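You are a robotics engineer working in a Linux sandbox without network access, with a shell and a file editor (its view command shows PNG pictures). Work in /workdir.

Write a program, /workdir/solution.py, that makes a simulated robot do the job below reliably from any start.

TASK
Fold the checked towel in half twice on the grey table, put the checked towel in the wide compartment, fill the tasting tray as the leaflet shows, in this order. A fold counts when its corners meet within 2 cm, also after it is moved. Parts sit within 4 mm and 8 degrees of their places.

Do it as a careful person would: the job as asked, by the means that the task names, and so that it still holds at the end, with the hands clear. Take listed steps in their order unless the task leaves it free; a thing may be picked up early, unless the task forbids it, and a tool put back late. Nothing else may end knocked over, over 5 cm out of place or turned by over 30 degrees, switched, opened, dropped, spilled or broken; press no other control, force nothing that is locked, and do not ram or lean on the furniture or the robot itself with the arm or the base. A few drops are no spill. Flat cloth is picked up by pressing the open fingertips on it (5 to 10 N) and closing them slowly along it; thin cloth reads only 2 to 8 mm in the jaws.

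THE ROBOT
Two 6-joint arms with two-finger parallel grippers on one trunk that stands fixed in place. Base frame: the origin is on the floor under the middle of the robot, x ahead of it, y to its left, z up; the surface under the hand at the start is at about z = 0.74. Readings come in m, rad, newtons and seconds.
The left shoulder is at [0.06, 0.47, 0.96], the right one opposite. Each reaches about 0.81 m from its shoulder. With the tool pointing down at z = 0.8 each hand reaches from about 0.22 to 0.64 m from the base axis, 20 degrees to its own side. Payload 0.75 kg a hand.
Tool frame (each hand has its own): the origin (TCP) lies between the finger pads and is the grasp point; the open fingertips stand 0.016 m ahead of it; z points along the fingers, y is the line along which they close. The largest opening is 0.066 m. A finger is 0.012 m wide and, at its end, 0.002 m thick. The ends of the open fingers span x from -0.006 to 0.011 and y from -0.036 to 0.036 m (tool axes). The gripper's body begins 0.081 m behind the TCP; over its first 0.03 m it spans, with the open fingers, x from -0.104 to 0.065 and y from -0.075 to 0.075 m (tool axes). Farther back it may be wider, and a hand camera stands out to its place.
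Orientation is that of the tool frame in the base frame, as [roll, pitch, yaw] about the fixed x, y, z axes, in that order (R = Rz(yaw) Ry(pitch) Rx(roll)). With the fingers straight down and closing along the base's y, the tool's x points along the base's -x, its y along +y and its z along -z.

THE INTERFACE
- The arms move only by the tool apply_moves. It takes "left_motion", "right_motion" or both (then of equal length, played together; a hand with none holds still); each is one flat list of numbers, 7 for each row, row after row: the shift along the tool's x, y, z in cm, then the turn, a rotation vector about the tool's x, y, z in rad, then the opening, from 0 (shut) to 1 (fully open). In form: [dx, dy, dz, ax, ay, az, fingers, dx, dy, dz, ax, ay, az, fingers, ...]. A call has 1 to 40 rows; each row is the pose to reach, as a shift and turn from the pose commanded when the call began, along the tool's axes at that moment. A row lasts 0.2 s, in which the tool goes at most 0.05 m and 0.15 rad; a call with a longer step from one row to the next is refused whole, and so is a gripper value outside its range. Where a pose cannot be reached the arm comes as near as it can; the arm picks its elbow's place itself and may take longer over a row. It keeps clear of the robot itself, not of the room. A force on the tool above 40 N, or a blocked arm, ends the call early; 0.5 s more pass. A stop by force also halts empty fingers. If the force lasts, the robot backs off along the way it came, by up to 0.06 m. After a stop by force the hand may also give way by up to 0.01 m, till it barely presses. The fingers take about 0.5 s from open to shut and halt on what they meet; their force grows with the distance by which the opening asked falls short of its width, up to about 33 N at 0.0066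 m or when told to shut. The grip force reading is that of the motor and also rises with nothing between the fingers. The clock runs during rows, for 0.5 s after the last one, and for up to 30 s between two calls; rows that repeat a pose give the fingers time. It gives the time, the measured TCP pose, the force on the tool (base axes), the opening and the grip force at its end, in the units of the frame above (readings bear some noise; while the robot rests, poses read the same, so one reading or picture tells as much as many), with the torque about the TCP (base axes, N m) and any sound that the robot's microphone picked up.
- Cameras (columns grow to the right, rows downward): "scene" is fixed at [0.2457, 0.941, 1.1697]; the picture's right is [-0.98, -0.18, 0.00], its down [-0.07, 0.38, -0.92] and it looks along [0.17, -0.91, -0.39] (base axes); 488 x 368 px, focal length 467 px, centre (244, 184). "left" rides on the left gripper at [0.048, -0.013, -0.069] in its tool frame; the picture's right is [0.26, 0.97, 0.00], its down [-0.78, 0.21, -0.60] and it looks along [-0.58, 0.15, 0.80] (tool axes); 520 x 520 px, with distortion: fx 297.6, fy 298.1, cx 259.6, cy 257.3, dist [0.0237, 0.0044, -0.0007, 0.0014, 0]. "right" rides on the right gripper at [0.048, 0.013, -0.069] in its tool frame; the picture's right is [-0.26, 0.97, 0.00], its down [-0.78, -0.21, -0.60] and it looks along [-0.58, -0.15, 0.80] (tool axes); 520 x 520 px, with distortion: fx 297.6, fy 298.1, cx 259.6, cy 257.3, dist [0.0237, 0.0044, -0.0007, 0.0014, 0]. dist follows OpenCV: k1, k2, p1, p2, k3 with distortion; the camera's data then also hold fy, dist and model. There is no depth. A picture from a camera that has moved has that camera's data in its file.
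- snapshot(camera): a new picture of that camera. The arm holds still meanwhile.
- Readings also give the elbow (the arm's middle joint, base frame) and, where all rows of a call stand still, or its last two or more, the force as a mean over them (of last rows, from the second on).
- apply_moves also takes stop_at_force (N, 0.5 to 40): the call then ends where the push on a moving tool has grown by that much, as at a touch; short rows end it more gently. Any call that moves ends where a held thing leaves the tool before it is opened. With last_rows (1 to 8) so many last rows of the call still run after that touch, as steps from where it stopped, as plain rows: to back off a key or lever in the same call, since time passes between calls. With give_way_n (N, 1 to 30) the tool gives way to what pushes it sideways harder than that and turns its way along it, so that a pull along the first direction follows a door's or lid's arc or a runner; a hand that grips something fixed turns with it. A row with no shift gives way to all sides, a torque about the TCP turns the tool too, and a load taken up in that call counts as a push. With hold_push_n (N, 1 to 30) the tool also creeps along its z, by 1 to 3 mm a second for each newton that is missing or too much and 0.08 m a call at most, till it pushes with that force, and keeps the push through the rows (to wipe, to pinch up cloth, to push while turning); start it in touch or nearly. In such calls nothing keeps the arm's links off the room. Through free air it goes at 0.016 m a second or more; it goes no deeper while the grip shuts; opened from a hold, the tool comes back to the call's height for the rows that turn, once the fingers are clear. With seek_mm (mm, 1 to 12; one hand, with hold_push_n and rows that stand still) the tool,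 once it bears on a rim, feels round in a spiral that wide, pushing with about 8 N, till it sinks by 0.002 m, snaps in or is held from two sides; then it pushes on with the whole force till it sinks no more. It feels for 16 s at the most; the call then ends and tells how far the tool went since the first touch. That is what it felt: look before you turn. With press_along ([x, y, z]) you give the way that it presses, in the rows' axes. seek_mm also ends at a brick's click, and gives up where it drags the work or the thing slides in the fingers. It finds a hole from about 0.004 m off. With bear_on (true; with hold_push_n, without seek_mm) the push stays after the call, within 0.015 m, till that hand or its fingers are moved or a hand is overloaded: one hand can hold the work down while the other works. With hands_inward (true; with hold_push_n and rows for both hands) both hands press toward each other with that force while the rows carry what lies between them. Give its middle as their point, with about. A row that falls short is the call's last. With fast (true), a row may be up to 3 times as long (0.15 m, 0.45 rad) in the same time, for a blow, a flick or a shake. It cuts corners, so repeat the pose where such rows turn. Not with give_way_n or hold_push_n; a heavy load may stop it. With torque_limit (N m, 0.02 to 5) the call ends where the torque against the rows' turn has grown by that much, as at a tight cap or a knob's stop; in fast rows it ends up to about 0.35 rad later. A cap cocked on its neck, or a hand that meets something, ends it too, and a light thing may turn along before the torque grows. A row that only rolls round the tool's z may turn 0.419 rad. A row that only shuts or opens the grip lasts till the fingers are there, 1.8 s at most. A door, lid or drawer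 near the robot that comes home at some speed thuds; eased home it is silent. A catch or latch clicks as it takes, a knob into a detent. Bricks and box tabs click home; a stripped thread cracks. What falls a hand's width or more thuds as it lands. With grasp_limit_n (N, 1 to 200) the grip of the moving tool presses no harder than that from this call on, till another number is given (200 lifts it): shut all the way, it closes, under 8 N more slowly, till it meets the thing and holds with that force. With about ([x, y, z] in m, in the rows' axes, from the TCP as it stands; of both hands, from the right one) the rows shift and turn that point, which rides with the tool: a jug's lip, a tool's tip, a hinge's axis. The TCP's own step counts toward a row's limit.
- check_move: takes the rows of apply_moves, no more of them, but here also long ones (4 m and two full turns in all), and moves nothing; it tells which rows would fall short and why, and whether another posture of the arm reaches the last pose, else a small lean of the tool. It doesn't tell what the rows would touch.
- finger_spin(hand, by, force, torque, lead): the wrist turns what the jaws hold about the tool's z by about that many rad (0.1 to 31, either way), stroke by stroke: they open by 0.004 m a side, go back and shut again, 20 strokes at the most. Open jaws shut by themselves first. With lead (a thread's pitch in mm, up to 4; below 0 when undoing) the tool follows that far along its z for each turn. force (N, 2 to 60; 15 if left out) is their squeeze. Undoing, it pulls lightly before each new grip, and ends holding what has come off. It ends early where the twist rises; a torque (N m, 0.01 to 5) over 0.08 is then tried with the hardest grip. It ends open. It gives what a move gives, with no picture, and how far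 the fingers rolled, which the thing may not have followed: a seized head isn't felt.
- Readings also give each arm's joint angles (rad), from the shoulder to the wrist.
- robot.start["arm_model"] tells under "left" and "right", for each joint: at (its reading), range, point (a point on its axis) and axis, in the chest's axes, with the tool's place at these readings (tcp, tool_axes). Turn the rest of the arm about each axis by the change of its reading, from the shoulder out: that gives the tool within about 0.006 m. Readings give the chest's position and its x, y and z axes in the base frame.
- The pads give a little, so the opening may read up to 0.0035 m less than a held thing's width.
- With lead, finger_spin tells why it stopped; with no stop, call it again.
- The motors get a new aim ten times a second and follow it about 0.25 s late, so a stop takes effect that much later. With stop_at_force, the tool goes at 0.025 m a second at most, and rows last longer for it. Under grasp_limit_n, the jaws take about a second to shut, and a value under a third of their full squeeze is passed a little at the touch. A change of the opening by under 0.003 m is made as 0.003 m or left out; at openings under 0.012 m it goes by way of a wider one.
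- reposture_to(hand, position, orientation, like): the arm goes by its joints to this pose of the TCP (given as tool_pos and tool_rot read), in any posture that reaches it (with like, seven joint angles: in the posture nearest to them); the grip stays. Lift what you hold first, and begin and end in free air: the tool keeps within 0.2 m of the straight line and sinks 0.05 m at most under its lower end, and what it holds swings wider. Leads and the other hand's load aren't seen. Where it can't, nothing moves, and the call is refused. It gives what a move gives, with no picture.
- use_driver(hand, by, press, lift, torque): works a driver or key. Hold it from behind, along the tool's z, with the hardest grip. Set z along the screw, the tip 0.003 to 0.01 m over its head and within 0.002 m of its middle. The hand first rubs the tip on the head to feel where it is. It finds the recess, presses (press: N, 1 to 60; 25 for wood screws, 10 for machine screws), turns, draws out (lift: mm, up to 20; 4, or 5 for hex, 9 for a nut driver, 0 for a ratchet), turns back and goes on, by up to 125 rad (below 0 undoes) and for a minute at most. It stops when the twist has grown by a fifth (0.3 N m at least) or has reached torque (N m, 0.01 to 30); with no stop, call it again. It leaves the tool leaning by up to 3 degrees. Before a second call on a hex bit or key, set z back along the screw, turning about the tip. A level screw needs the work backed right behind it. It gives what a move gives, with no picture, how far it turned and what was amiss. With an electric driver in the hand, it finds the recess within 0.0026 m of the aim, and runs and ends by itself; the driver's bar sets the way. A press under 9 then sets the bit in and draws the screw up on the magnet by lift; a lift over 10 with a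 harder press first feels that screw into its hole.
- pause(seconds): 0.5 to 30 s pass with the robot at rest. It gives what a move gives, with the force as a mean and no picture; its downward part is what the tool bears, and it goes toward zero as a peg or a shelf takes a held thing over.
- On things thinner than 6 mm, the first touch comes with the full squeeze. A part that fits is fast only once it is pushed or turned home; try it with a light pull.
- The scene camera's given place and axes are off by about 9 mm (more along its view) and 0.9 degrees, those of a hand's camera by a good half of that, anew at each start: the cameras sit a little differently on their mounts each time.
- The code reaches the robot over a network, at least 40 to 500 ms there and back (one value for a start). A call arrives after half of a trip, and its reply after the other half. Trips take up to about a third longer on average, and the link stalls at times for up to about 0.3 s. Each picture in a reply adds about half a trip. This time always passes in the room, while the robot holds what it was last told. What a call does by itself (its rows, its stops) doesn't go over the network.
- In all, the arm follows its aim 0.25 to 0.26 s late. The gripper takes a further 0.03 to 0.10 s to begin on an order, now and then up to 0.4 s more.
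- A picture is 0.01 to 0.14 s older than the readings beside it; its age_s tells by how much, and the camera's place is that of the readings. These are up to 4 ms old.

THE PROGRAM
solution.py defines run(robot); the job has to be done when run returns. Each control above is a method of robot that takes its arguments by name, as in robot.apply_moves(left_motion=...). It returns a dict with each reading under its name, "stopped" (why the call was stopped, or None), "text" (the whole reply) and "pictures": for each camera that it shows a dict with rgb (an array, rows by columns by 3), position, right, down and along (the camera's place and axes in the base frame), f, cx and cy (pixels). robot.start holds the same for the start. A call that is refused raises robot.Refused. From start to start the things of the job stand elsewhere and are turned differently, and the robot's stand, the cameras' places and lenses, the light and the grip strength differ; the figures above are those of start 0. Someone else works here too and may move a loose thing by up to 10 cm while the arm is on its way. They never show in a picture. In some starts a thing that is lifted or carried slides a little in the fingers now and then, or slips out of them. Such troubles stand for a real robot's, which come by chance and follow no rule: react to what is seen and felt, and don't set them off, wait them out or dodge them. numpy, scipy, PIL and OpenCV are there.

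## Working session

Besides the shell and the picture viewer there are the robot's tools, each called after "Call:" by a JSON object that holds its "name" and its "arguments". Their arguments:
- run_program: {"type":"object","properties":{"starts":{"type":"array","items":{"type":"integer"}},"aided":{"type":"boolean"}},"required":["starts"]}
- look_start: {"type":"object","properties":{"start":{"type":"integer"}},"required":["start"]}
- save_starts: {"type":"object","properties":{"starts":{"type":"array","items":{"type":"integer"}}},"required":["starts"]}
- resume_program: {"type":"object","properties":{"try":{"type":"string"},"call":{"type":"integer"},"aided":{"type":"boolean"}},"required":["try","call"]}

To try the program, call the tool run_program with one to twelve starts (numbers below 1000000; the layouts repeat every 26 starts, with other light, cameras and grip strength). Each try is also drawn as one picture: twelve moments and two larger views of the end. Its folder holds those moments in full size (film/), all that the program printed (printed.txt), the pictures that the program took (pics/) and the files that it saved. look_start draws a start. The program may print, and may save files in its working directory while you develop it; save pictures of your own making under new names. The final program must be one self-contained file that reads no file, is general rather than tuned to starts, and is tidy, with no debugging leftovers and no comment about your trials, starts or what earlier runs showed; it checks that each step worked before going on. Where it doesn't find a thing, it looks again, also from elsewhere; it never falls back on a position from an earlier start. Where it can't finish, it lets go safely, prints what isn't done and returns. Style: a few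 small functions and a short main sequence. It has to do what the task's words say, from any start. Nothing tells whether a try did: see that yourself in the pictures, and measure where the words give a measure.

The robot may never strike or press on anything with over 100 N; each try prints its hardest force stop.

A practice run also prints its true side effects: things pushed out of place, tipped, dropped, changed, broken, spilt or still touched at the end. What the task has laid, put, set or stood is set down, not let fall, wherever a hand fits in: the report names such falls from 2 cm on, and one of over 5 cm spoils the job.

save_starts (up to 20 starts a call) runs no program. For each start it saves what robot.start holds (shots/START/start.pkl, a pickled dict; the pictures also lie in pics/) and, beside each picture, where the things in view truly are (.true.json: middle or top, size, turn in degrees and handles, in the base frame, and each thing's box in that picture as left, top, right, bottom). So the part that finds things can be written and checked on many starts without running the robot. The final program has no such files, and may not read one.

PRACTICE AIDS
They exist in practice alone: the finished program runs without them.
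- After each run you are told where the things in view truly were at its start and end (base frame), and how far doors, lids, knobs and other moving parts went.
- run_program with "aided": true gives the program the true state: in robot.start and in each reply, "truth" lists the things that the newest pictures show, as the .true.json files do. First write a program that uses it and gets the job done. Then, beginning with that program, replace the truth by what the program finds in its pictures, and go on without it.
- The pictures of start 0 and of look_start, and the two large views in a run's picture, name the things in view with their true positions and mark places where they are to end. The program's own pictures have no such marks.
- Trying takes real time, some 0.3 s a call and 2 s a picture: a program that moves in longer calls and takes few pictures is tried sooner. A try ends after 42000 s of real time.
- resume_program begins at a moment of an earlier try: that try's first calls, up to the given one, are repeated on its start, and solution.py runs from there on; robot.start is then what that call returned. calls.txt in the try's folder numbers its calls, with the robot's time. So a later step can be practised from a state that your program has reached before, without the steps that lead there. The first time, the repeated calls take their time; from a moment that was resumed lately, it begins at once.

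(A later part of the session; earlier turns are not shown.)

```bash
cd /workdir; ls; ls dev dev/parts
```

```text
__pycache__
dev
pics
runs
shots
solution.py
start0
dev:
ba_finger.pkl
ba_finger.py
ba_tray.pkl
ba_tray.py
bias23.py
build.sh
cal1.py
cal2.py
cal3.py
cal4.py
cal5.py
calall.py
chk21.py
col0.py
col1.py
col2.py
dbg20.py
dbg21.py
dry10.py
dry11.py
dry12.py
dry14.py
dry21.py
dry22.py
dry7.py
dry9.py
edge0.py
fake.py
fits.py
fr.py
fr2.py
fric.pkl
fric.py
fric2.py
fric3.py
fric4.py
fric5.py
g1.py
geo.py
handshape.py
kin0.py
lat0.py
lat1.py
lat2.py
lib.py
lid23.py
loc0.py
m.png
meet0.py
meet1.py
mkid.py
mkstate.py
mkviews.py
mont.py
parts
prof0.py
reach7.py
rep.sh
rep2.py
replay.py
roll.py
show.py
sim
tagpics.py
tray0.py
truth.py
views.pkl
vis0.py
vw.py
zoomparts.py

dev/parts:
base0.py
cloth0.py
cloth1.py
cloth2.py
cloth3.py
cloth4.py
cloth5.py
cloth6.py
devlog.py
exp1.py
exp10.py
exp11.py
exp12.py
exp13.py
exp14.py
exp15.py
exp16.py
exp2.py
exp21.py
exp22.py
exp23.py
exp24.py
exp3.py
exp4.py
exp5.py
exp6.py
exp7.py
exp8.py
exp9.py
ids.py
p1_arm.py
p1b_play.py
p2_view.py
p3_towel.py
p4_survey.py
p5_checks.py
p6_parts.py
p7_tray.py
p8_hands.py
p9_fill.py
state.py
```

```bash
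cd /workdir/dev; cat build.sh; cat parts/cloth6.py; cat parts/exp24.py
```

```text
#!/bin/bash
# usage: build.sh exp.py  -> dev build ; parts p*.py in order
cd /workdir/dev/parts; cat $(ls p[0-9]*.py | LC_ALL=C sort) devlog.py ids.py "$@" > /workdir/solution.py; python3 -m py_compile /workdir/solution.py
cat $(ls p[0-9]*.py | LC_ALL=C sort) > /workdir/dev/lib.py
def xyz(c, z): return np.array([c.real, c.imag, z])
def corners(robot): return np.array(robot.thing('checked towel')['own_corners'])
def tw(robot, tag):
    t = robot.thing('checked towel'); c = corners(robot)
    note(tag, robot.last['time'], 'top', t['top_z'], 'open', t['lies_open'], 'gaps |', (c*1000).astype(int).tolist()); keep(tag, c)
def shot(robot, tag): robot.snapshot(camera='scene'); tw(robot, tag)
deg = lambda w: float(np.degrees(np.angle(w)))
N = 14
def top_path(spot, tilt, heading, opening, z=.001):
    toe = TIP + [0.0048*(tilt > 10), 0, 0]
    return [pose(aim(tilt, heading), xyz(spot, TABLE+z), toe)]*(N+1), np.linspace(opening, 0, N+1)
def edge_path(edge, out, overlap, high=.004, opening=1.0, last=15.0, ahead=0.0, tilt=0):
    """outer finger on the table, inner finger standing `high` above it, `overlap` inside the edge; it goes `ahead` while closing"""
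    out3 = xyz(out, 0); toe = TIP + [0.0048*(tilt > 10), 0, 0]
    ws = np.linspace(opening, 0, N+1)*JAWS; path = []
    for k, w in enumerate(ws):
        roll = np.arcsin(min(high/max(w, 1e-6), np.sin(np.radians(last))))
        rot = turn(roll*np.cross(UP, out3)) @ aim(tilt, deg(out*1j))
        more = ahead*(min(k/3, 1) if ahead > 0 else k/N)
        path.append(pose(rot, xyz(edge + out*(w*np.cos(roll) - overlap - more), TABLE+.0005), toe + [0, np.sign(rot[:, 1] @ out3)*w/2, 0]))
    return path, ws/JAWS
def braced(a, g):
    tip = place(g, TIP); return pose(turn(.016*np.cross(UP, unit(at(tip - a.points[1], 0))))@g[:3, :3], tip, TIP)
def bear(goals, openings, force, rows=6):
    down = [round(float(v), 3) for v in -list(goals.values())[0][2, :3]]
    move({a: shifted(g, .022*UP) for a, g in goals.items()}, openings, within=.002)
    move(goals, step=.005, free=False)
    rub({a: [openings[a]]*rows for a in goals}, hold_push_n=force, press_along=down)
def pinch(robot, plans, force=7, shut=0):
    first = {a: braced(a, p[0][0]) for a, p in plans.items()}
    bear(first, {a: p[1][0] for a, p in plans.items()}, force)
    mm = lambda v: np.round(v*1000).astype(int).tolist()
    txt = [(mm(a.tip - place(first[a], TIP)), round(a.force[2]), round(float(np.degrees(angle_of(p[0][0][:3,:3].T@a.tool[:3,:3])[0])), 1)) for a, p in plans.items()]
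    r = rub({a: np.maximum(np.r_[p[1][1:], 0, 0], shut) for a, p in plans.items()}, {a: [braced(a, g) for g in p[0][1:]] for a, p in plans.items()})
    if r['stopped']:
        note(' stop', r['stopped'][:50], [a.width for a in plans])
        rub({a: np.r_[np.linspace(a.width/JAWS, 0, 4)[1:], 0, 0, 0] for a in plans})
    note(' pinch', txt, '->', [(a.width, mm(a.tip - place(p[0][-1], TIP)), round(a.force[2])) for a, p in plans.items()])
    return {a: p[0][-1] for a, p in plans.items()}
def leaned(lean): return turn(np.radians(np.cross(UP, xyz(complex(lean), 0))))
def carry(goals, mid, ways, step=.012, give=-1):
    """ways: place, height, yaw, lean (complex degrees: the way the hand's body goes)"""
    paths = {a: [a.goal] for a in goals}
    for xy, z, yaw, *lean in ways:
        for more in range(0, 45, 2):
            frame = pose(leaned(sum(lean)+more*give)@turn(np.radians(yaw)*UP), xyz(xy, TABLE+z), xyz(mid, TABLE))
            if all(a.reaches(frame@g) for a, g in goals.items()): break
        count = max(rows_needed(paths[a][-1], frame@g, step) for a, g in goals.items())
        for a, g in goals.items(): paths[a] += between(paths[a][-1], frame@g, count)
    r = play({a: p[1:]+p[-1:] for a, p in paths.items()})
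    if r['stopped'] or min(a.width for a in goals) < .001: note('  carry', z, r['stopped'], [a.width for a in goals])
    return more
def letgo(arms, opening=.35):
    rub({a: np.linspace(0, opening, 4)[1:] for a in arms})
    move({a: shifted(a.goal, .05*UP) for a in arms}, step=.015)
def gaze(target, far, tilt, heading):
    rot = aim(tilt, heading); d = rot @ np.array([-np.sin(.3), 0, np.cos(.3)])
    return pose(rot, target - far*d, [.048, 0, -.069])
def seen(robot, tag, r, k):
    e = r[0] - robot.gauge - flat(corners(robot))[k]; note('  see', tag, np.round(1000*e), round(deg(r[1])), round(float(r[2]), 2)); return r
def begin(robot, arms):
    sheet, views = survey_towel(arms); keep('calib', {a.name: (a.offsets, a.remount) for a in arms})
    robot.gauge = np.mean(sheet(np.array([0,.3,.3+.4j,.4j])) - flat(corners(robot))); keep('gauge', robot.gauge)
    tray = flat(find_tray([v for v in views if v.arm is arms[1]])[:3, 3])
    note('gauge', np.round(robot.gauge, 4), np.round(tray - robot.gauge - flat(np.array(robot.thing('tasting tray')['centre'])), 4))
    return sheet, tray
def fold1(robot, arms, sheet, tray, bias=(0, 0), opening=.8, inset=(.028, .028), force=7, yaws=(0, 0), last=((.012, .010, 0),)):
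    L, R = arms; x0 = tray.real-.135
    spots = {a: sheet(.15+bias[a is R]+.2j+a.side*(.2-inset[a is R])*1j) for a in arms}; mid = (spots[L]+spots[R])/2
    yaw = deg((spots[L]-spots[R])/1j)
    plans = {a: top_path(spots[a], 0, yaw-90*a.side+yaws[a is R], opening) for a in arms}
    move({a: a.nearest(shifted(p[0][0], .07*UP)) for a, p in plans.items()}, {L: opening, R: opening})
    goals = pinch(robot, plans, force)
    y = max(0, tray.imag+.148+.243)*1j
    carry(goals, mid, [(mid, .05, 0)] + [(x0+dx+y, z, -yaw, lean) for dx, z, lean in ((.225,.165,0), (.195,.12,0), (.11,.05,0)) + last])
    letgo(arms); shot(robot, 'fold1')
    return x0 + y
UPRIGHT = np.array([[1, 0, 0], [0, 0, -1], [0, 1, 0.]])
def gripped(view, R, inset):
    r = find_checks([view], inset+.04j, 1, (-inset+.04-.045j, -inset-.04-.10j), -.043-.007j, 0, .024, 6, pose(UPRIGHT, R.tip))
    return (r[0]-inset*r[1]).imag, r[2]
def twist(robot, R, K, way, to, by):
    centre = K + way*(-.072-.097j); first = 0 if by > 0 else 90; by -= deg(way)
    tilt = next(t for t in range(0, 40, 3) if t > 36 or R.reaches(pose(aim(t, first), xyz(centre+.02j, .78), TIP)) and R.reaches(pose(aim(t, first+by), xyz(to+.01j, .78), TIP)))
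    g = pose(aim(tilt, first), xyz(centre, TABLE+.007), TIP); move({R: shifted(g, .04*UP)}, {R: 1}); move({R: g}, step=.006, free=False)
    down = [round(float(v), 3) for v in -g[2, :3]]
    rub({R: [1]*4}, hold_push_n=5, press_along=down)
    via = [pose(aim(tilt, first+by*t), xyz(centre+(to-centre)*t+.02j*np.sin(np.pi*t), TABLE+.007), TIP) for t in np.linspace(0, 1, 17)[1:]]
    rub({R: [1]*16}, {R: via}, hold_push_n=5, press_along=down); move({R: shifted(R.tool, .04*UP)}, step=.015)
    way *= np.exp(1j*np.radians(by))
    return refind(robot, R, to - way*(-.072-.097j), way, 'twisted')
def refind(robot, R, K, way, tag, z=.751):
    move({R: R.nearest(pose(aim(-12, 0), xyz(K + way*(-.072-.097j) - .02, .90)))}, {R: 1}); v = R.look(); shot(robot, tag)
    r = seen(robot, 'pack', find_checks([v], K, way, (0, -.145-.18j), -.007-.007j, z, .024, 15), 0)
    return r[:2] if r[2] > .4 else (K, way)
#   fold1 (bias, inset), flip (high, lean, wipe height), two spine pinches
S = {'A': (.028, .005, .75, .006, 0), 'B': (.028, .005, .75, .003, 1), 'C': (.028, .006, .75, -.045, 0), 'D': (.036, .004, .85, .003, 1)}
F = {'a': dict(), 'b': dict(inset=(.028, .022)), 'c': dict(yaws=(0, -8)), 'd': dict(last=((.04, .016, -20), (.008, .008, -45)))}
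VARS = {0:('a',(.003,15,.011),'AB'), 1:('b',(.004,15,.011),'BC'), 2:('c',(.0035,25,.011),'CD'), 4:('d',(.0035,15,.014),'DA'),
        7:('a',(.004,25,.008),'AC'), 8:('b',(.003,25,.008),'BD'), 10:('c',(.0035,15,.008),'CA'), 11:('d',(.004,25,.014),'DB'),
        12:('a',(.0035,25,.014),'AD'), 16:('b',(.0035,15,.011),'BA'), 3:('c',(.003,15,.014),'CB'), 9:('d',(.004,15,.008),'DC')}
def shed(R, way, lean, high, far=.05):
    """Open while the rear finger strokes the flap down."""
    start, path, grips = R.goal, [], []
    for t in np.linspace(0, 1, 11)[1:]:
        w = .45*min(1, 2*t); spot = flat(place(start, TIP)) + way*far*t
        for more in range(0, 40, 2):
            g = pose(leaned(way*((lean+5)*(1-t)**2-5-more))@aim(0, deg(way)-90), xyz(spot, TABLE+.014+(high-.014)*min(1, 3*t)), TIP-[0, w*JAWS/2, 0])
            if R.reaches(shifted(g, xyz(way*.005, .01))): break
        path.append(g); grips.append(w)
    play({R: path}, {R: grips}); move({R: shifted(R.goal, xyz(-way*.004, .035))}, step=.02)
def stroke(R, K, way):
    spot = lambda t: K + way*(-.044+t*1j)
    tilt = next(t for t in range(10, 50, 3) if t > 45 or R.reaches(pose(aim(t, deg(way)+90), xyz(spot(.02), .79), TIP)))
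    g = lambda t, z: pose(aim(tilt, deg(way)+90), xyz(spot(t), TABLE+z), TIP+[.0048, 0, 0])
    move({R: g(-.085, .04)}, {R: 1}); move({R: g(-.075, .009)}, step=.015)
    play({R: R.line(g(0, .008), g(.012, .014), step=.012)}); move({R: g(.01, .04)})
def flip(robot, arms, tray, spine, high, lean, wipe, inset=.086):
    L, R = arms; yE = max(tray.imag+.148+.222, .0)
    move({a: a.nearest(pose(aim(-10, -30*a.side), xyz(spine+.05+a.side*.15j, .90))) for a in arms}, {L: 1, R: 1}); views = [L.look(), R.look()]
    c1, way, q = seen(robot, 'right', find_checks(views, spine+.147-.2j, 1, (0, -.145+.15j), -.043+.007j, .746), 1)
    end = c1 - inset*way; plan = edge_path(end, -1j*way, .052, high, .95, 15)
    move({R: shifted(plan[0][0], .04*UP), L: L.nearest(gaze(xyz(end.real+.015+(yE-.07)*1j, .775), .28, 35, -80))}, {L: 1, R: .95})
    goals = pinch(robot, {R: plan}, 5)
    goals = {R: shifted(goals[R], at(R.tip - place(goals[R], TIP), 0))}
    mid = flat(place(goals[R], TIP)); x = mid.real; yaw = -deg(way)
    carry(goals, mid, [(mid+.01j, .06, yaw), (mid-.02j, .19, yaw), (x+(yE-.26)*1j, .19, yaw), (x+(yE-.20)*1j, .17, yaw, 15j)], step=.02)
    view = L.look(); shot(robot, 'top'); keep('tip', R.tool)
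    c2, way2, q = seen(robot, 'left', find_checks([view], x+inset+yE*1j, 1, (0, -.145-.13j), -.043-.043j, .746, .04), 2)
    v, q = gripped(view, R, inset); note('v', round(1000*v), round(float(q), 1))
    v = v if q > .6 else .04; off = (v if v < .056 else v-.05) + .017
    move({L: shifted(L.goal, np.array([0, .07, .02]))})
    yaw += deg(way2); goal = c2 + .006 - (inset + off*1j)*way2; back = (lean+15)*1j-15j
    more = carry(goals, mid, [(goal-.085j*way2, .095, yaw, back), (goal-.026j*way2, .04, yaw, back), (goal, .014, yaw, back)], give=-1j)
    L.look(); shot(robot, 'down'); note('  at', np.round(1000*(flat(R.tip)-goal)), np.round(1000*(flat(R.tip)-robot.gauge)), lean-15-more)
    shed(R, 1j*way2, lean-15-more, wipe); L.look()
    K, way = refind(robot, R, c2, way2, 'shed')
    stroke(R, c2, way2); L.look()
    K, way = refind(robot, R, c2, way2, 'fold2')
    return (K+c2)/2, way
def spine_pinch(robot, arms, K, way, overlap, high, opening, ahead, pin):
    L, R = arms; edge, out = K + way*(-.147-.097j), -way
    plan = edge_path(edge, out, overlap, high, opening, 22, ahead)
    if pin:
        g = next(g for g in (pose(aim(t, h), xyz(edge+.115*way, TABLE+.006), TIP+[.0048, 0, 0]) for t in (40, 45) for h in (-90, -80, -70, -60)) if L.reaches(shifted(g, np.array([.004, -.004, .03]))))
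        move({R: R.nearest(shifted(plan[0][0], np.array([0, -.03, .05]))), L: shifted(g, np.array([0, .08, .06]))}, {L: 1, R: opening})
        bear({L: g}, {L: 1}, 5, 4)
    else:
        move({R: R.nearest(shifted(plan[0][0], .05*UP))}, {R: opening})
    goals = pinch(robot, {R: plan}, 4)
    if pin:
        move({L: shifted(L.tool, np.array([0, .01, .03]))}, step=.015); move({L: L.nearest(gaze(xyz(edge+.06j, .76), .34, 45, -80))})
    goals = {R: shifted(goals[R], at(R.tip - place(goals[R], TIP), 0))}
    return goals, flat(place(goals[R], TIP)), deg(-1j/out)
def transfer(robot, arms, tray, K, way, kinds):
    L, R = arms; home = tray-.041j
    move({L: L.nearest(gaze(xyz(tray+.25j, .76), .36, 45, -80))})
    K, way = twist(robot, R, K, way, tray.real + (tray.imag+.148+.14)*1j, 90)
    goals, mid, yaw = spine_pinch(robot, arms, K, way, *S[kinds[0]])
    carry(goals, mid, [(mid, .035, 0)], step=.015); R.look(); L.look(); shot(robot, 'lift'+kinds[0])
    carry(goals, mid, [(mid-.02j, .02, 0), (mid-.02j, .01, 0)], step=.015); letgo([R], .45)
    K, way = refind(robot, R, K-.01j, way, 'laid'+kinds[0])
    goals, mid, yaw = spine_pinch(robot, arms, K, way, *S[kinds[1]]); end = home - .07j
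    carry(goals, mid, [(mid, .035, 0)], step=.015); R.look(); L.look(); shot(robot, 'lift'+kinds[1])
    carry(goals, mid, [(mid-.02j, .06, 0), (end+.05j, .06, yaw), (end, .03, yaw), (end, .022, yaw)], step=.015)
    letgo([R], .45); refind(robot, R, home-.097+.07j, 1j, 'end', .759)
def run(robot):
    sid = start_id(robot); robot = Logged(robot)
    arms = L, R = Arm(robot, 'left'), Arm(robot, 'right')
    v = VARS[sid]; note(sid, v)
    try:
        sheet, tray = begin(robot, arms)
        spine = fold1(robot, arms, sheet, tray, **F[v[0]])
        K, way = flip(robot, arms, tray, spine, *v[1])
        transfer(robot, arms, tray, K, way, v[2])
    except Exception as e:
        import traceback; note(traceback.format_exc()[-700:])
    finally:
        dump()
```

```bash
cd /workdir/dev/parts; wc -l p*.py; cat p1_arm.py p1b_play.py
```

```text
  242 p1_arm.py
   81 p1b_play.py
  291 p2_view.py
   50 p3_towel.py
   27 p4_survey.py
   48 p5_checks.py
  133 p6_parts.py
   60 p7_tray.py
  209 p8_hands.py
  223 p9_fill.py
 1364 total
import cv2
import numpy as np
from scipy import ndimage
from scipy.spatial.transform import Rotation

TABLE = 0.740
JAWS = 0.066                              # largest opening
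TIP = np.array([0.0036, 0.0, 0.0159])     # middle of the fingertips, in the tool frame
UP = np.array([0.0, 0.0, 1.0])
JOINTS = [0, 1, 3, 4, 5, 6]               # the readings that belong to real joints
SLACK = np.array([0.04, 0.37, 0.36, 0.15, 0.15, 0.12])     # degrees by which friction holds a joint behind its command
SAG = np.array([0, 0.33, 0.39, 0, 0.05, 0])                # and by which its weight takes it off besides


class Failed(Exception):
    """A step did not work out."""


# ---------------------------------------------------------------- geometry

def norm(v):
    return np.linalg.norm(v, axis=-1)


def unit(v):
    return v / np.maximum(norm(v), 1e-12)[..., None]


def turn(vector):
    return cv2.Rodrigues(np.asarray(vector, float))[0]


def angle_of(rot):
    return Rotation.from_matrix(rot).as_rotvec()


def at(xy, z):
    return np.array([xy[0], xy[1], z])


def pose(rot, origin, point=(0, 0, 0)):
    """The 4x4 pose with this orientation whose own `point` lies at `origin`."""
    matrix = np.eye(4)
    matrix[:3, :3] = rot
    matrix[:3, 3] = origin - rot @ np.asarray(point, float)
    return matrix


def place(frame, points):
    return np.asarray(points, float) @ frame[:3, :3].T + frame[:3, 3]


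def shifted(frame, by):
    return pose(frame[:3, :3], frame[:3, 3] + by)


def upright(foot, heading=0.0):
    return pose(turn(np.radians(heading) * UP), foot)


def nudge(six):
    return pose(turn(six[:3]), six[3:])


def aim(tilt=0.0, heading=0.0, spin=0.0):
    """Fingers down, leaning `tilt` degrees towards `heading`, then spun about their own axis."""
    lean = Rotation.from_euler("ZY", [heading, -tilt], degrees=True).as_matrix()
    return lean @ np.diag([-1.0, 1.0, -1.0]) @ turn(np.radians(spin) * UP)


def between(start, end, count):
    spin = angle_of(start[:3, :3].T @ end[:3, :3])
    return [pose(start[:3, :3] @ turn(spin * t), start[:3, 3] * (1 - t) + end[:3, 3] * t)
            for t in np.arange(1, count + 1) / count]


def distance(one, other):
    """How far two poses are apart, with a turn counted at the end of a 10 cm lever."""
    return max(norm(one[:3, 3] - other[:3, 3]), 0.1 * norm(angle_of(one[:3, :3].T @ other[:3, :3])))


def flat(points):
    """x and y as complex numbers."""
    return points[..., 0] + 1j * points[..., 1]


def at_height(places, z):
    return np.stack([np.real(places), np.imag(places), np.full(np.shape(places), z)], -1)


def best_fit(residuals, count, rounds):
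    """Robust least squares, with residuals in units of their noise and the numbers in units of their spread."""
    numbers = np.zeros(count)
    for k in range(rounds):
        now = residuals(numbers)
        slopes = np.array([residuals(numbers + step) - now for step in 1e-4 * np.eye(count)]).T * 1e4
        weights = 1 / (1 + (now / max(2.0, 30 * 0.4 ** k)) ** 2)
        numbers -= np.linalg.solve(slopes.T @ (slopes * weights[:, None]) + np.eye(count),
                                   slopes.T @ (now * weights) + numbers)
    return numbers, residuals(numbers)


def rows_needed(start, end, step, swing=0.12):
    spin = norm(angle_of(start[:3, :3].T @ end[:3, :3]))
    return int(max(norm(end[:3, 3] - start[:3, 3]) / step, spin / min(swing, 6 * step))) + 1


# ---------------------------------------------------------------- arms

class Arm:
    """One arm. Poses given to it and taken from it are true ones, corrected by its calibration."""

    def __init__(self, robot, name):
        self.robot, self.name = robot, name
        self.side = 1 if name == "left" else -1
        model, chest = robot.start["arm_model"][name], np.array(robot.start["chest position"])
        self.zero, self.limits = np.array(model["at"])[JOINTS], np.array(model["range"])[JOINTS]
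        self.points = np.array(model["point"])[JOINTS] + chest
        self.axes = unit(np.array(model["axis"])[JOINTS])
        self.home = pose(turn(angle_of(np.array(model["tool_axes"]).T)), model["tcp"] + chest)
        self.offsets = np.zeros(6)        # true minus read joint angles
        self.read(robot.start)
        self.mount = np.linalg.inv(self.reading) @ camera_pose(robot.start["pictures"][name])
        self.remount = np.eye(4)          # true camera in the frame of the stated one
        self.grey = 0j                    # the tint that grey has in its camera
        self.opening = 1.0
        self.load = self.grip = None      # the part that it holds, and that part's pose in the tool frame
        self.heading = np.zeros(6)        # the way each joint last went
        self.command, self.goal = self.joints + self.lead(self.joints), self.tool

    def read(self, reply):
        get = lambda what: reply[f"{self.name}_{what}"]
        self.reading = pose(Rotation.from_euler("xyz", get("tool_rot")).as_matrix(), np.array(get("tool_pos")))
        self.joints = self.solve(self.reading, np.array(get("joint angles"))[JOINTS])
        self.width, self.squeeze = get("grip_width"), get("gripper_force")
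        self.force = np.array(get("contact_force"))

    def sync(self):
        """Take the place where the arm stands as the one that is commanded."""
        self.command, self.goal = self.joints.copy(), self.tool

    def forward(self, joints):
        """Tool pose and Jacobian at these joint angles."""
        frame, axes, points = np.eye(4), [], []
        for axis, point, change in zip(self.axes, self.points, joints - self.zero):
            axes.append(frame[:3, :3] @ axis)
            points.append(place(frame, point))
            frame = frame @ pose(turn(axis * change), point, point)
        frame = frame @ self.home
        return frame, np.vstack([np.cross(axes, frame[:3, 3] - points).T, np.transpose(axes)])

    def solve(self, goal, joints):
        """Joint angles nearest to `joints` that give the pose, or come closest to it."""
        for _ in range(25):
            frame, jacobian = self.forward(joints)
            error = np.r_[goal[:3, 3] - frame[:3, 3], angle_of(goal[:3, :3] @ frame[:3, :3].T)]
            if norm(error) < 2e-5:
                break
            step = np.linalg.solve(jacobian.T @ jacobian + 1e-5 * np.eye(6), jacobian.T @ error)
            joints = joints + step * min(1.0, 0.4 / max(abs(step).max(), 1e-9))
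        return joints

    def posture(self, goal, near=np.zeros(6)):
        """True joint angles for the pose, with the wrist little twisted and like `near`; None if out of reach."""
        wrist = place(goal, [0, 0, -0.2]) - self.points[1]
        if norm(wrist) > 0.601:
            return None
        joints = self.solve(goal, np.array([np.arctan2(wrist[1], wrist[0]) * self.axes[0, 2], 0.5, 1.2, 0, 1.2, 0]))
        if distance(self.forward(joints)[0], goal) > 1e-3:
            return None
        both = (np.array([joints, joints * [1, 1, 1, 1, -1, 1] + [0, 0, 0, np.pi, 0, np.pi]]) + np.pi) % (2 * np.pi) - np.pi
        within = [j for j in both if np.all(abs(j - self.offsets - self.limits.mean(1)) < np.ptp(self.limits, axis=1) / 2 - 0.012)]
        return min(within, key=lambda j: abs(j - near)[3:5].sum() + abs(j[3]) / 2, default=None)

    def reaches(self, goal, bend=0.0):
        """Whether the pose lies within reach, with the wrist bent by so many degrees at least."""
        joints = self.posture(goal)
        return joints is not None and abs(joints[3]) < 2.3 and abs(np.degrees(joints[4])) >= bend

    def nearest(self, goal):
        """The pose, drawn in towards the shoulder as far as it takes to reach it."""
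        inward = unit(at(self.points[1] - goal[:3, 3], 0))
        for by in np.arange(0, 0.3, 0.01):
            if self.reaches(shifted(goal, by * inward)):
                return shifted(goal, by * inward)
        raise Failed(f"the {self.name} arm cannot reach a pose")

    def correction(self, joints, offsets):
        """What turns a pose read at these joint angles into the true one."""
        return self.forward(joints + offsets)[0] @ np.linalg.inv(self.forward(joints)[0])

    @property
    def tool(self):
        return self.forward(self.joints + self.offsets)[0]

    @property
    def tip(self):
        return place(self.tool, TIP)

    def line(self, *goals, step=0.04):
        """Poses from the last goal along straight lines through these."""
        path = [self.goal]
        for goal in goals:
            path += between(path[-1], goal, rows_needed(path[-1], goal, step))
        return path[1:]

    def swing(self, *goals, step=0.035):
        """Joint angles from the present ones evenly through those of these poses, which spares the wrist a flip."""
        path = [self.solve(self.goal, self.joints + self.offsets)]
        for goal in goals:
            end = self.posture(goal, path[-1])
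            if end is None:
                raise Failed(f"the {self.name} arm cannot reach a pose")
            count = max(rows_needed(self.forward(path[-1])[0], goal, step), int(abs(end - path[-1]).max() / 0.2))
            path += list(np.linspace(path[-1], end, count + 1)[1:])
        return path[1:]

    def lead(self, joints):
        """How far the command has to lie from these joint angles; the shoulder lags more the farther it reaches."""
        shoulder, elbow = abs(self.forward(joints)[1][2, 1:3])
        burden = (5 * shoulder - 4 * elbow) * np.eye(6)[1]
        return np.radians((SLACK + 0.33 * burden) * self.heading - SAG - 0.66 * burden)

    def commands(self, path):
        """Joint commands for a path of poses or joint angles."""
        joints, out = self.joints + self.offsets, []
        for goal in path:
            wanted = goal if goal.ndim == 1 else self.solve(goal, joints)
            if goal.ndim == 2 and distance(self.forward(wanted)[0], goal) > 0.002:
                raise Failed(f"the {self.name} arm cannot reach a pose")
            moving = abs(wanted - joints) > 0.0012
            self.heading = np.where(moving, np.sign(wanted - joints), self.heading)
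            out.append(wanted - self.offsets + self.lead(wanted))
            joints = wanted
        return np.clip(out, self.limits[:, 0] + 0.002, self.limits[:, 1] - 0.002)

    def rows(self, commands, openings):
        back = np.linalg.inv(self.forward(self.command)[0])
        return as_rows([back @ self.forward(joints)[0] for joints in commands], openings)

    def look(self):
        return View(self.robot.snapshot(camera=self.name)["pictures"][self.name], self)


def as_rows(frames, openings):
    return [round(float(v), 5) for frame, opening in zip(frames, np.clip(openings, 0, 1))
            for v in (*100 * frame[:3, 3], *angle_of(frame[:3, :3]), opening)]


def evened(tables):
    """The arms' tables of joint commands and openings, with rows put in wherever a step is too long."""
    frames = [[arm.forward(row[:6])[0] for row in table] for arm, table in tables.items()]
    parts = np.max([[rows_needed(one, other, 0.043, 0.13) for one, other in zip(f, f[1:])] for f in frames], 0)
    if parts.max() == 1:
        return {arm: table[1:] for arm, table in tables.items()}
    times = np.concatenate([[0]] + [k + np.arange(1, count + 1) / count for k, count in enumerate(parts)])
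    return evened({arm: np.transpose([np.interp(times, range(len(table)), column) for column in table.T])
                   for arm, table in tables.items()})


def send(rows, **options):
    """Play each arm's rows, and take up the readings."""
    robot = next(iter(rows)).robot
    try:
        reply = robot.apply_moves(**{f"{arm.name}_motion": numbers for arm, numbers in rows.items()}, **options)
    except robot.Refused as refusal:
        raise Failed(str(refusal))
    for arm in rows:
        arm.read(reply)
    return reply


def play(paths, openings=None, free=True, **options):
    """Move one or both arms along their paths; `openings` gives an arm's opening at the end, or for each row.

    `free` tells that the arms end in free air, where what they lag can be put down to friction alone.
    """
    count, tables = max(len(path) for path in paths.values()), {}
    for arm, path in paths.items():
        wanted = (openings or {}).get(arm, arm.opening)
        grips = np.linspace(arm.opening, wanted, count + 1)[1:] if np.isscalar(wanted) else np.array(wanted)
        commands = arm.commands(path + path[-1:] * (count - len(path)))
        tables[arm] = np.vstack([np.r_[arm.command, arm.opening], np.c_[commands, np.clip(grips, 0, 1)]])
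    tables = evened(tables)
    for first in range(0, len(tables[arm]), 40):
        parts = {arm: table[first:first + 40] for arm, table in tables.items()}
        reply = send({arm: arm.rows(part[:, :6], part[:, 6]) for arm, part in parts.items()}, **options)
        for arm, part in parts.items():
            arm.goal, arm.command, arm.opening = paths[arm][-1], part[-1, :6], float(part[-1, 6])
        if reply["stopped"]:
            for arm in paths:
                arm.sync()
            return reply
    for arm in paths if free else ():
        arm.command = arm.joints + arm.lead(arm.joints)
    return reply


def move(goals, openings=None, step=0.04, within=None, **options):
    """Take the arms to their poses together along straight lines, and correct until they are `within` so much."""
    count = max(rows_needed(arm.goal, goal, step) for arm, goal in goals.items())
    reply = play({arm: between(arm.goal, goal, count) + [goal] for arm, goal in goals.items()}, openings, **options)
    for _ in range(4 if within else 0):
        astray = {arm: [goal] * 2 for arm, goal in goals.items() if distance(arm.tool, goal) > within}
        if reply["stopped"] or not astray:
            break
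        reply = play(astray)
    return reply


def rub(openings, paths=None, **options):
    """Rows for arms that bear on something: an opening for each row, and poses that keep the present push."""
    rows = {}
    for arm, grips in openings.items():
        path = (paths or {}).get(arm, [arm.goal])
        frames = [np.linalg.inv(arm.goal) @ path[min(k, len(path) - 1)] for k in range(len(grips))]
        rows[arm] = as_rows(frames, grips)
        arm.command = arm.solve(arm.forward(arm.command)[0] @ frames[-1], arm.command)
        arm.goal, arm.opening = arm.goal @ frames[-1], float(np.clip(grips[-1], 0, 1))
    reply = send(rows, **options)
    for arm in openings if reply["stopped"] else ():
        arm.sync()
    return reply
```

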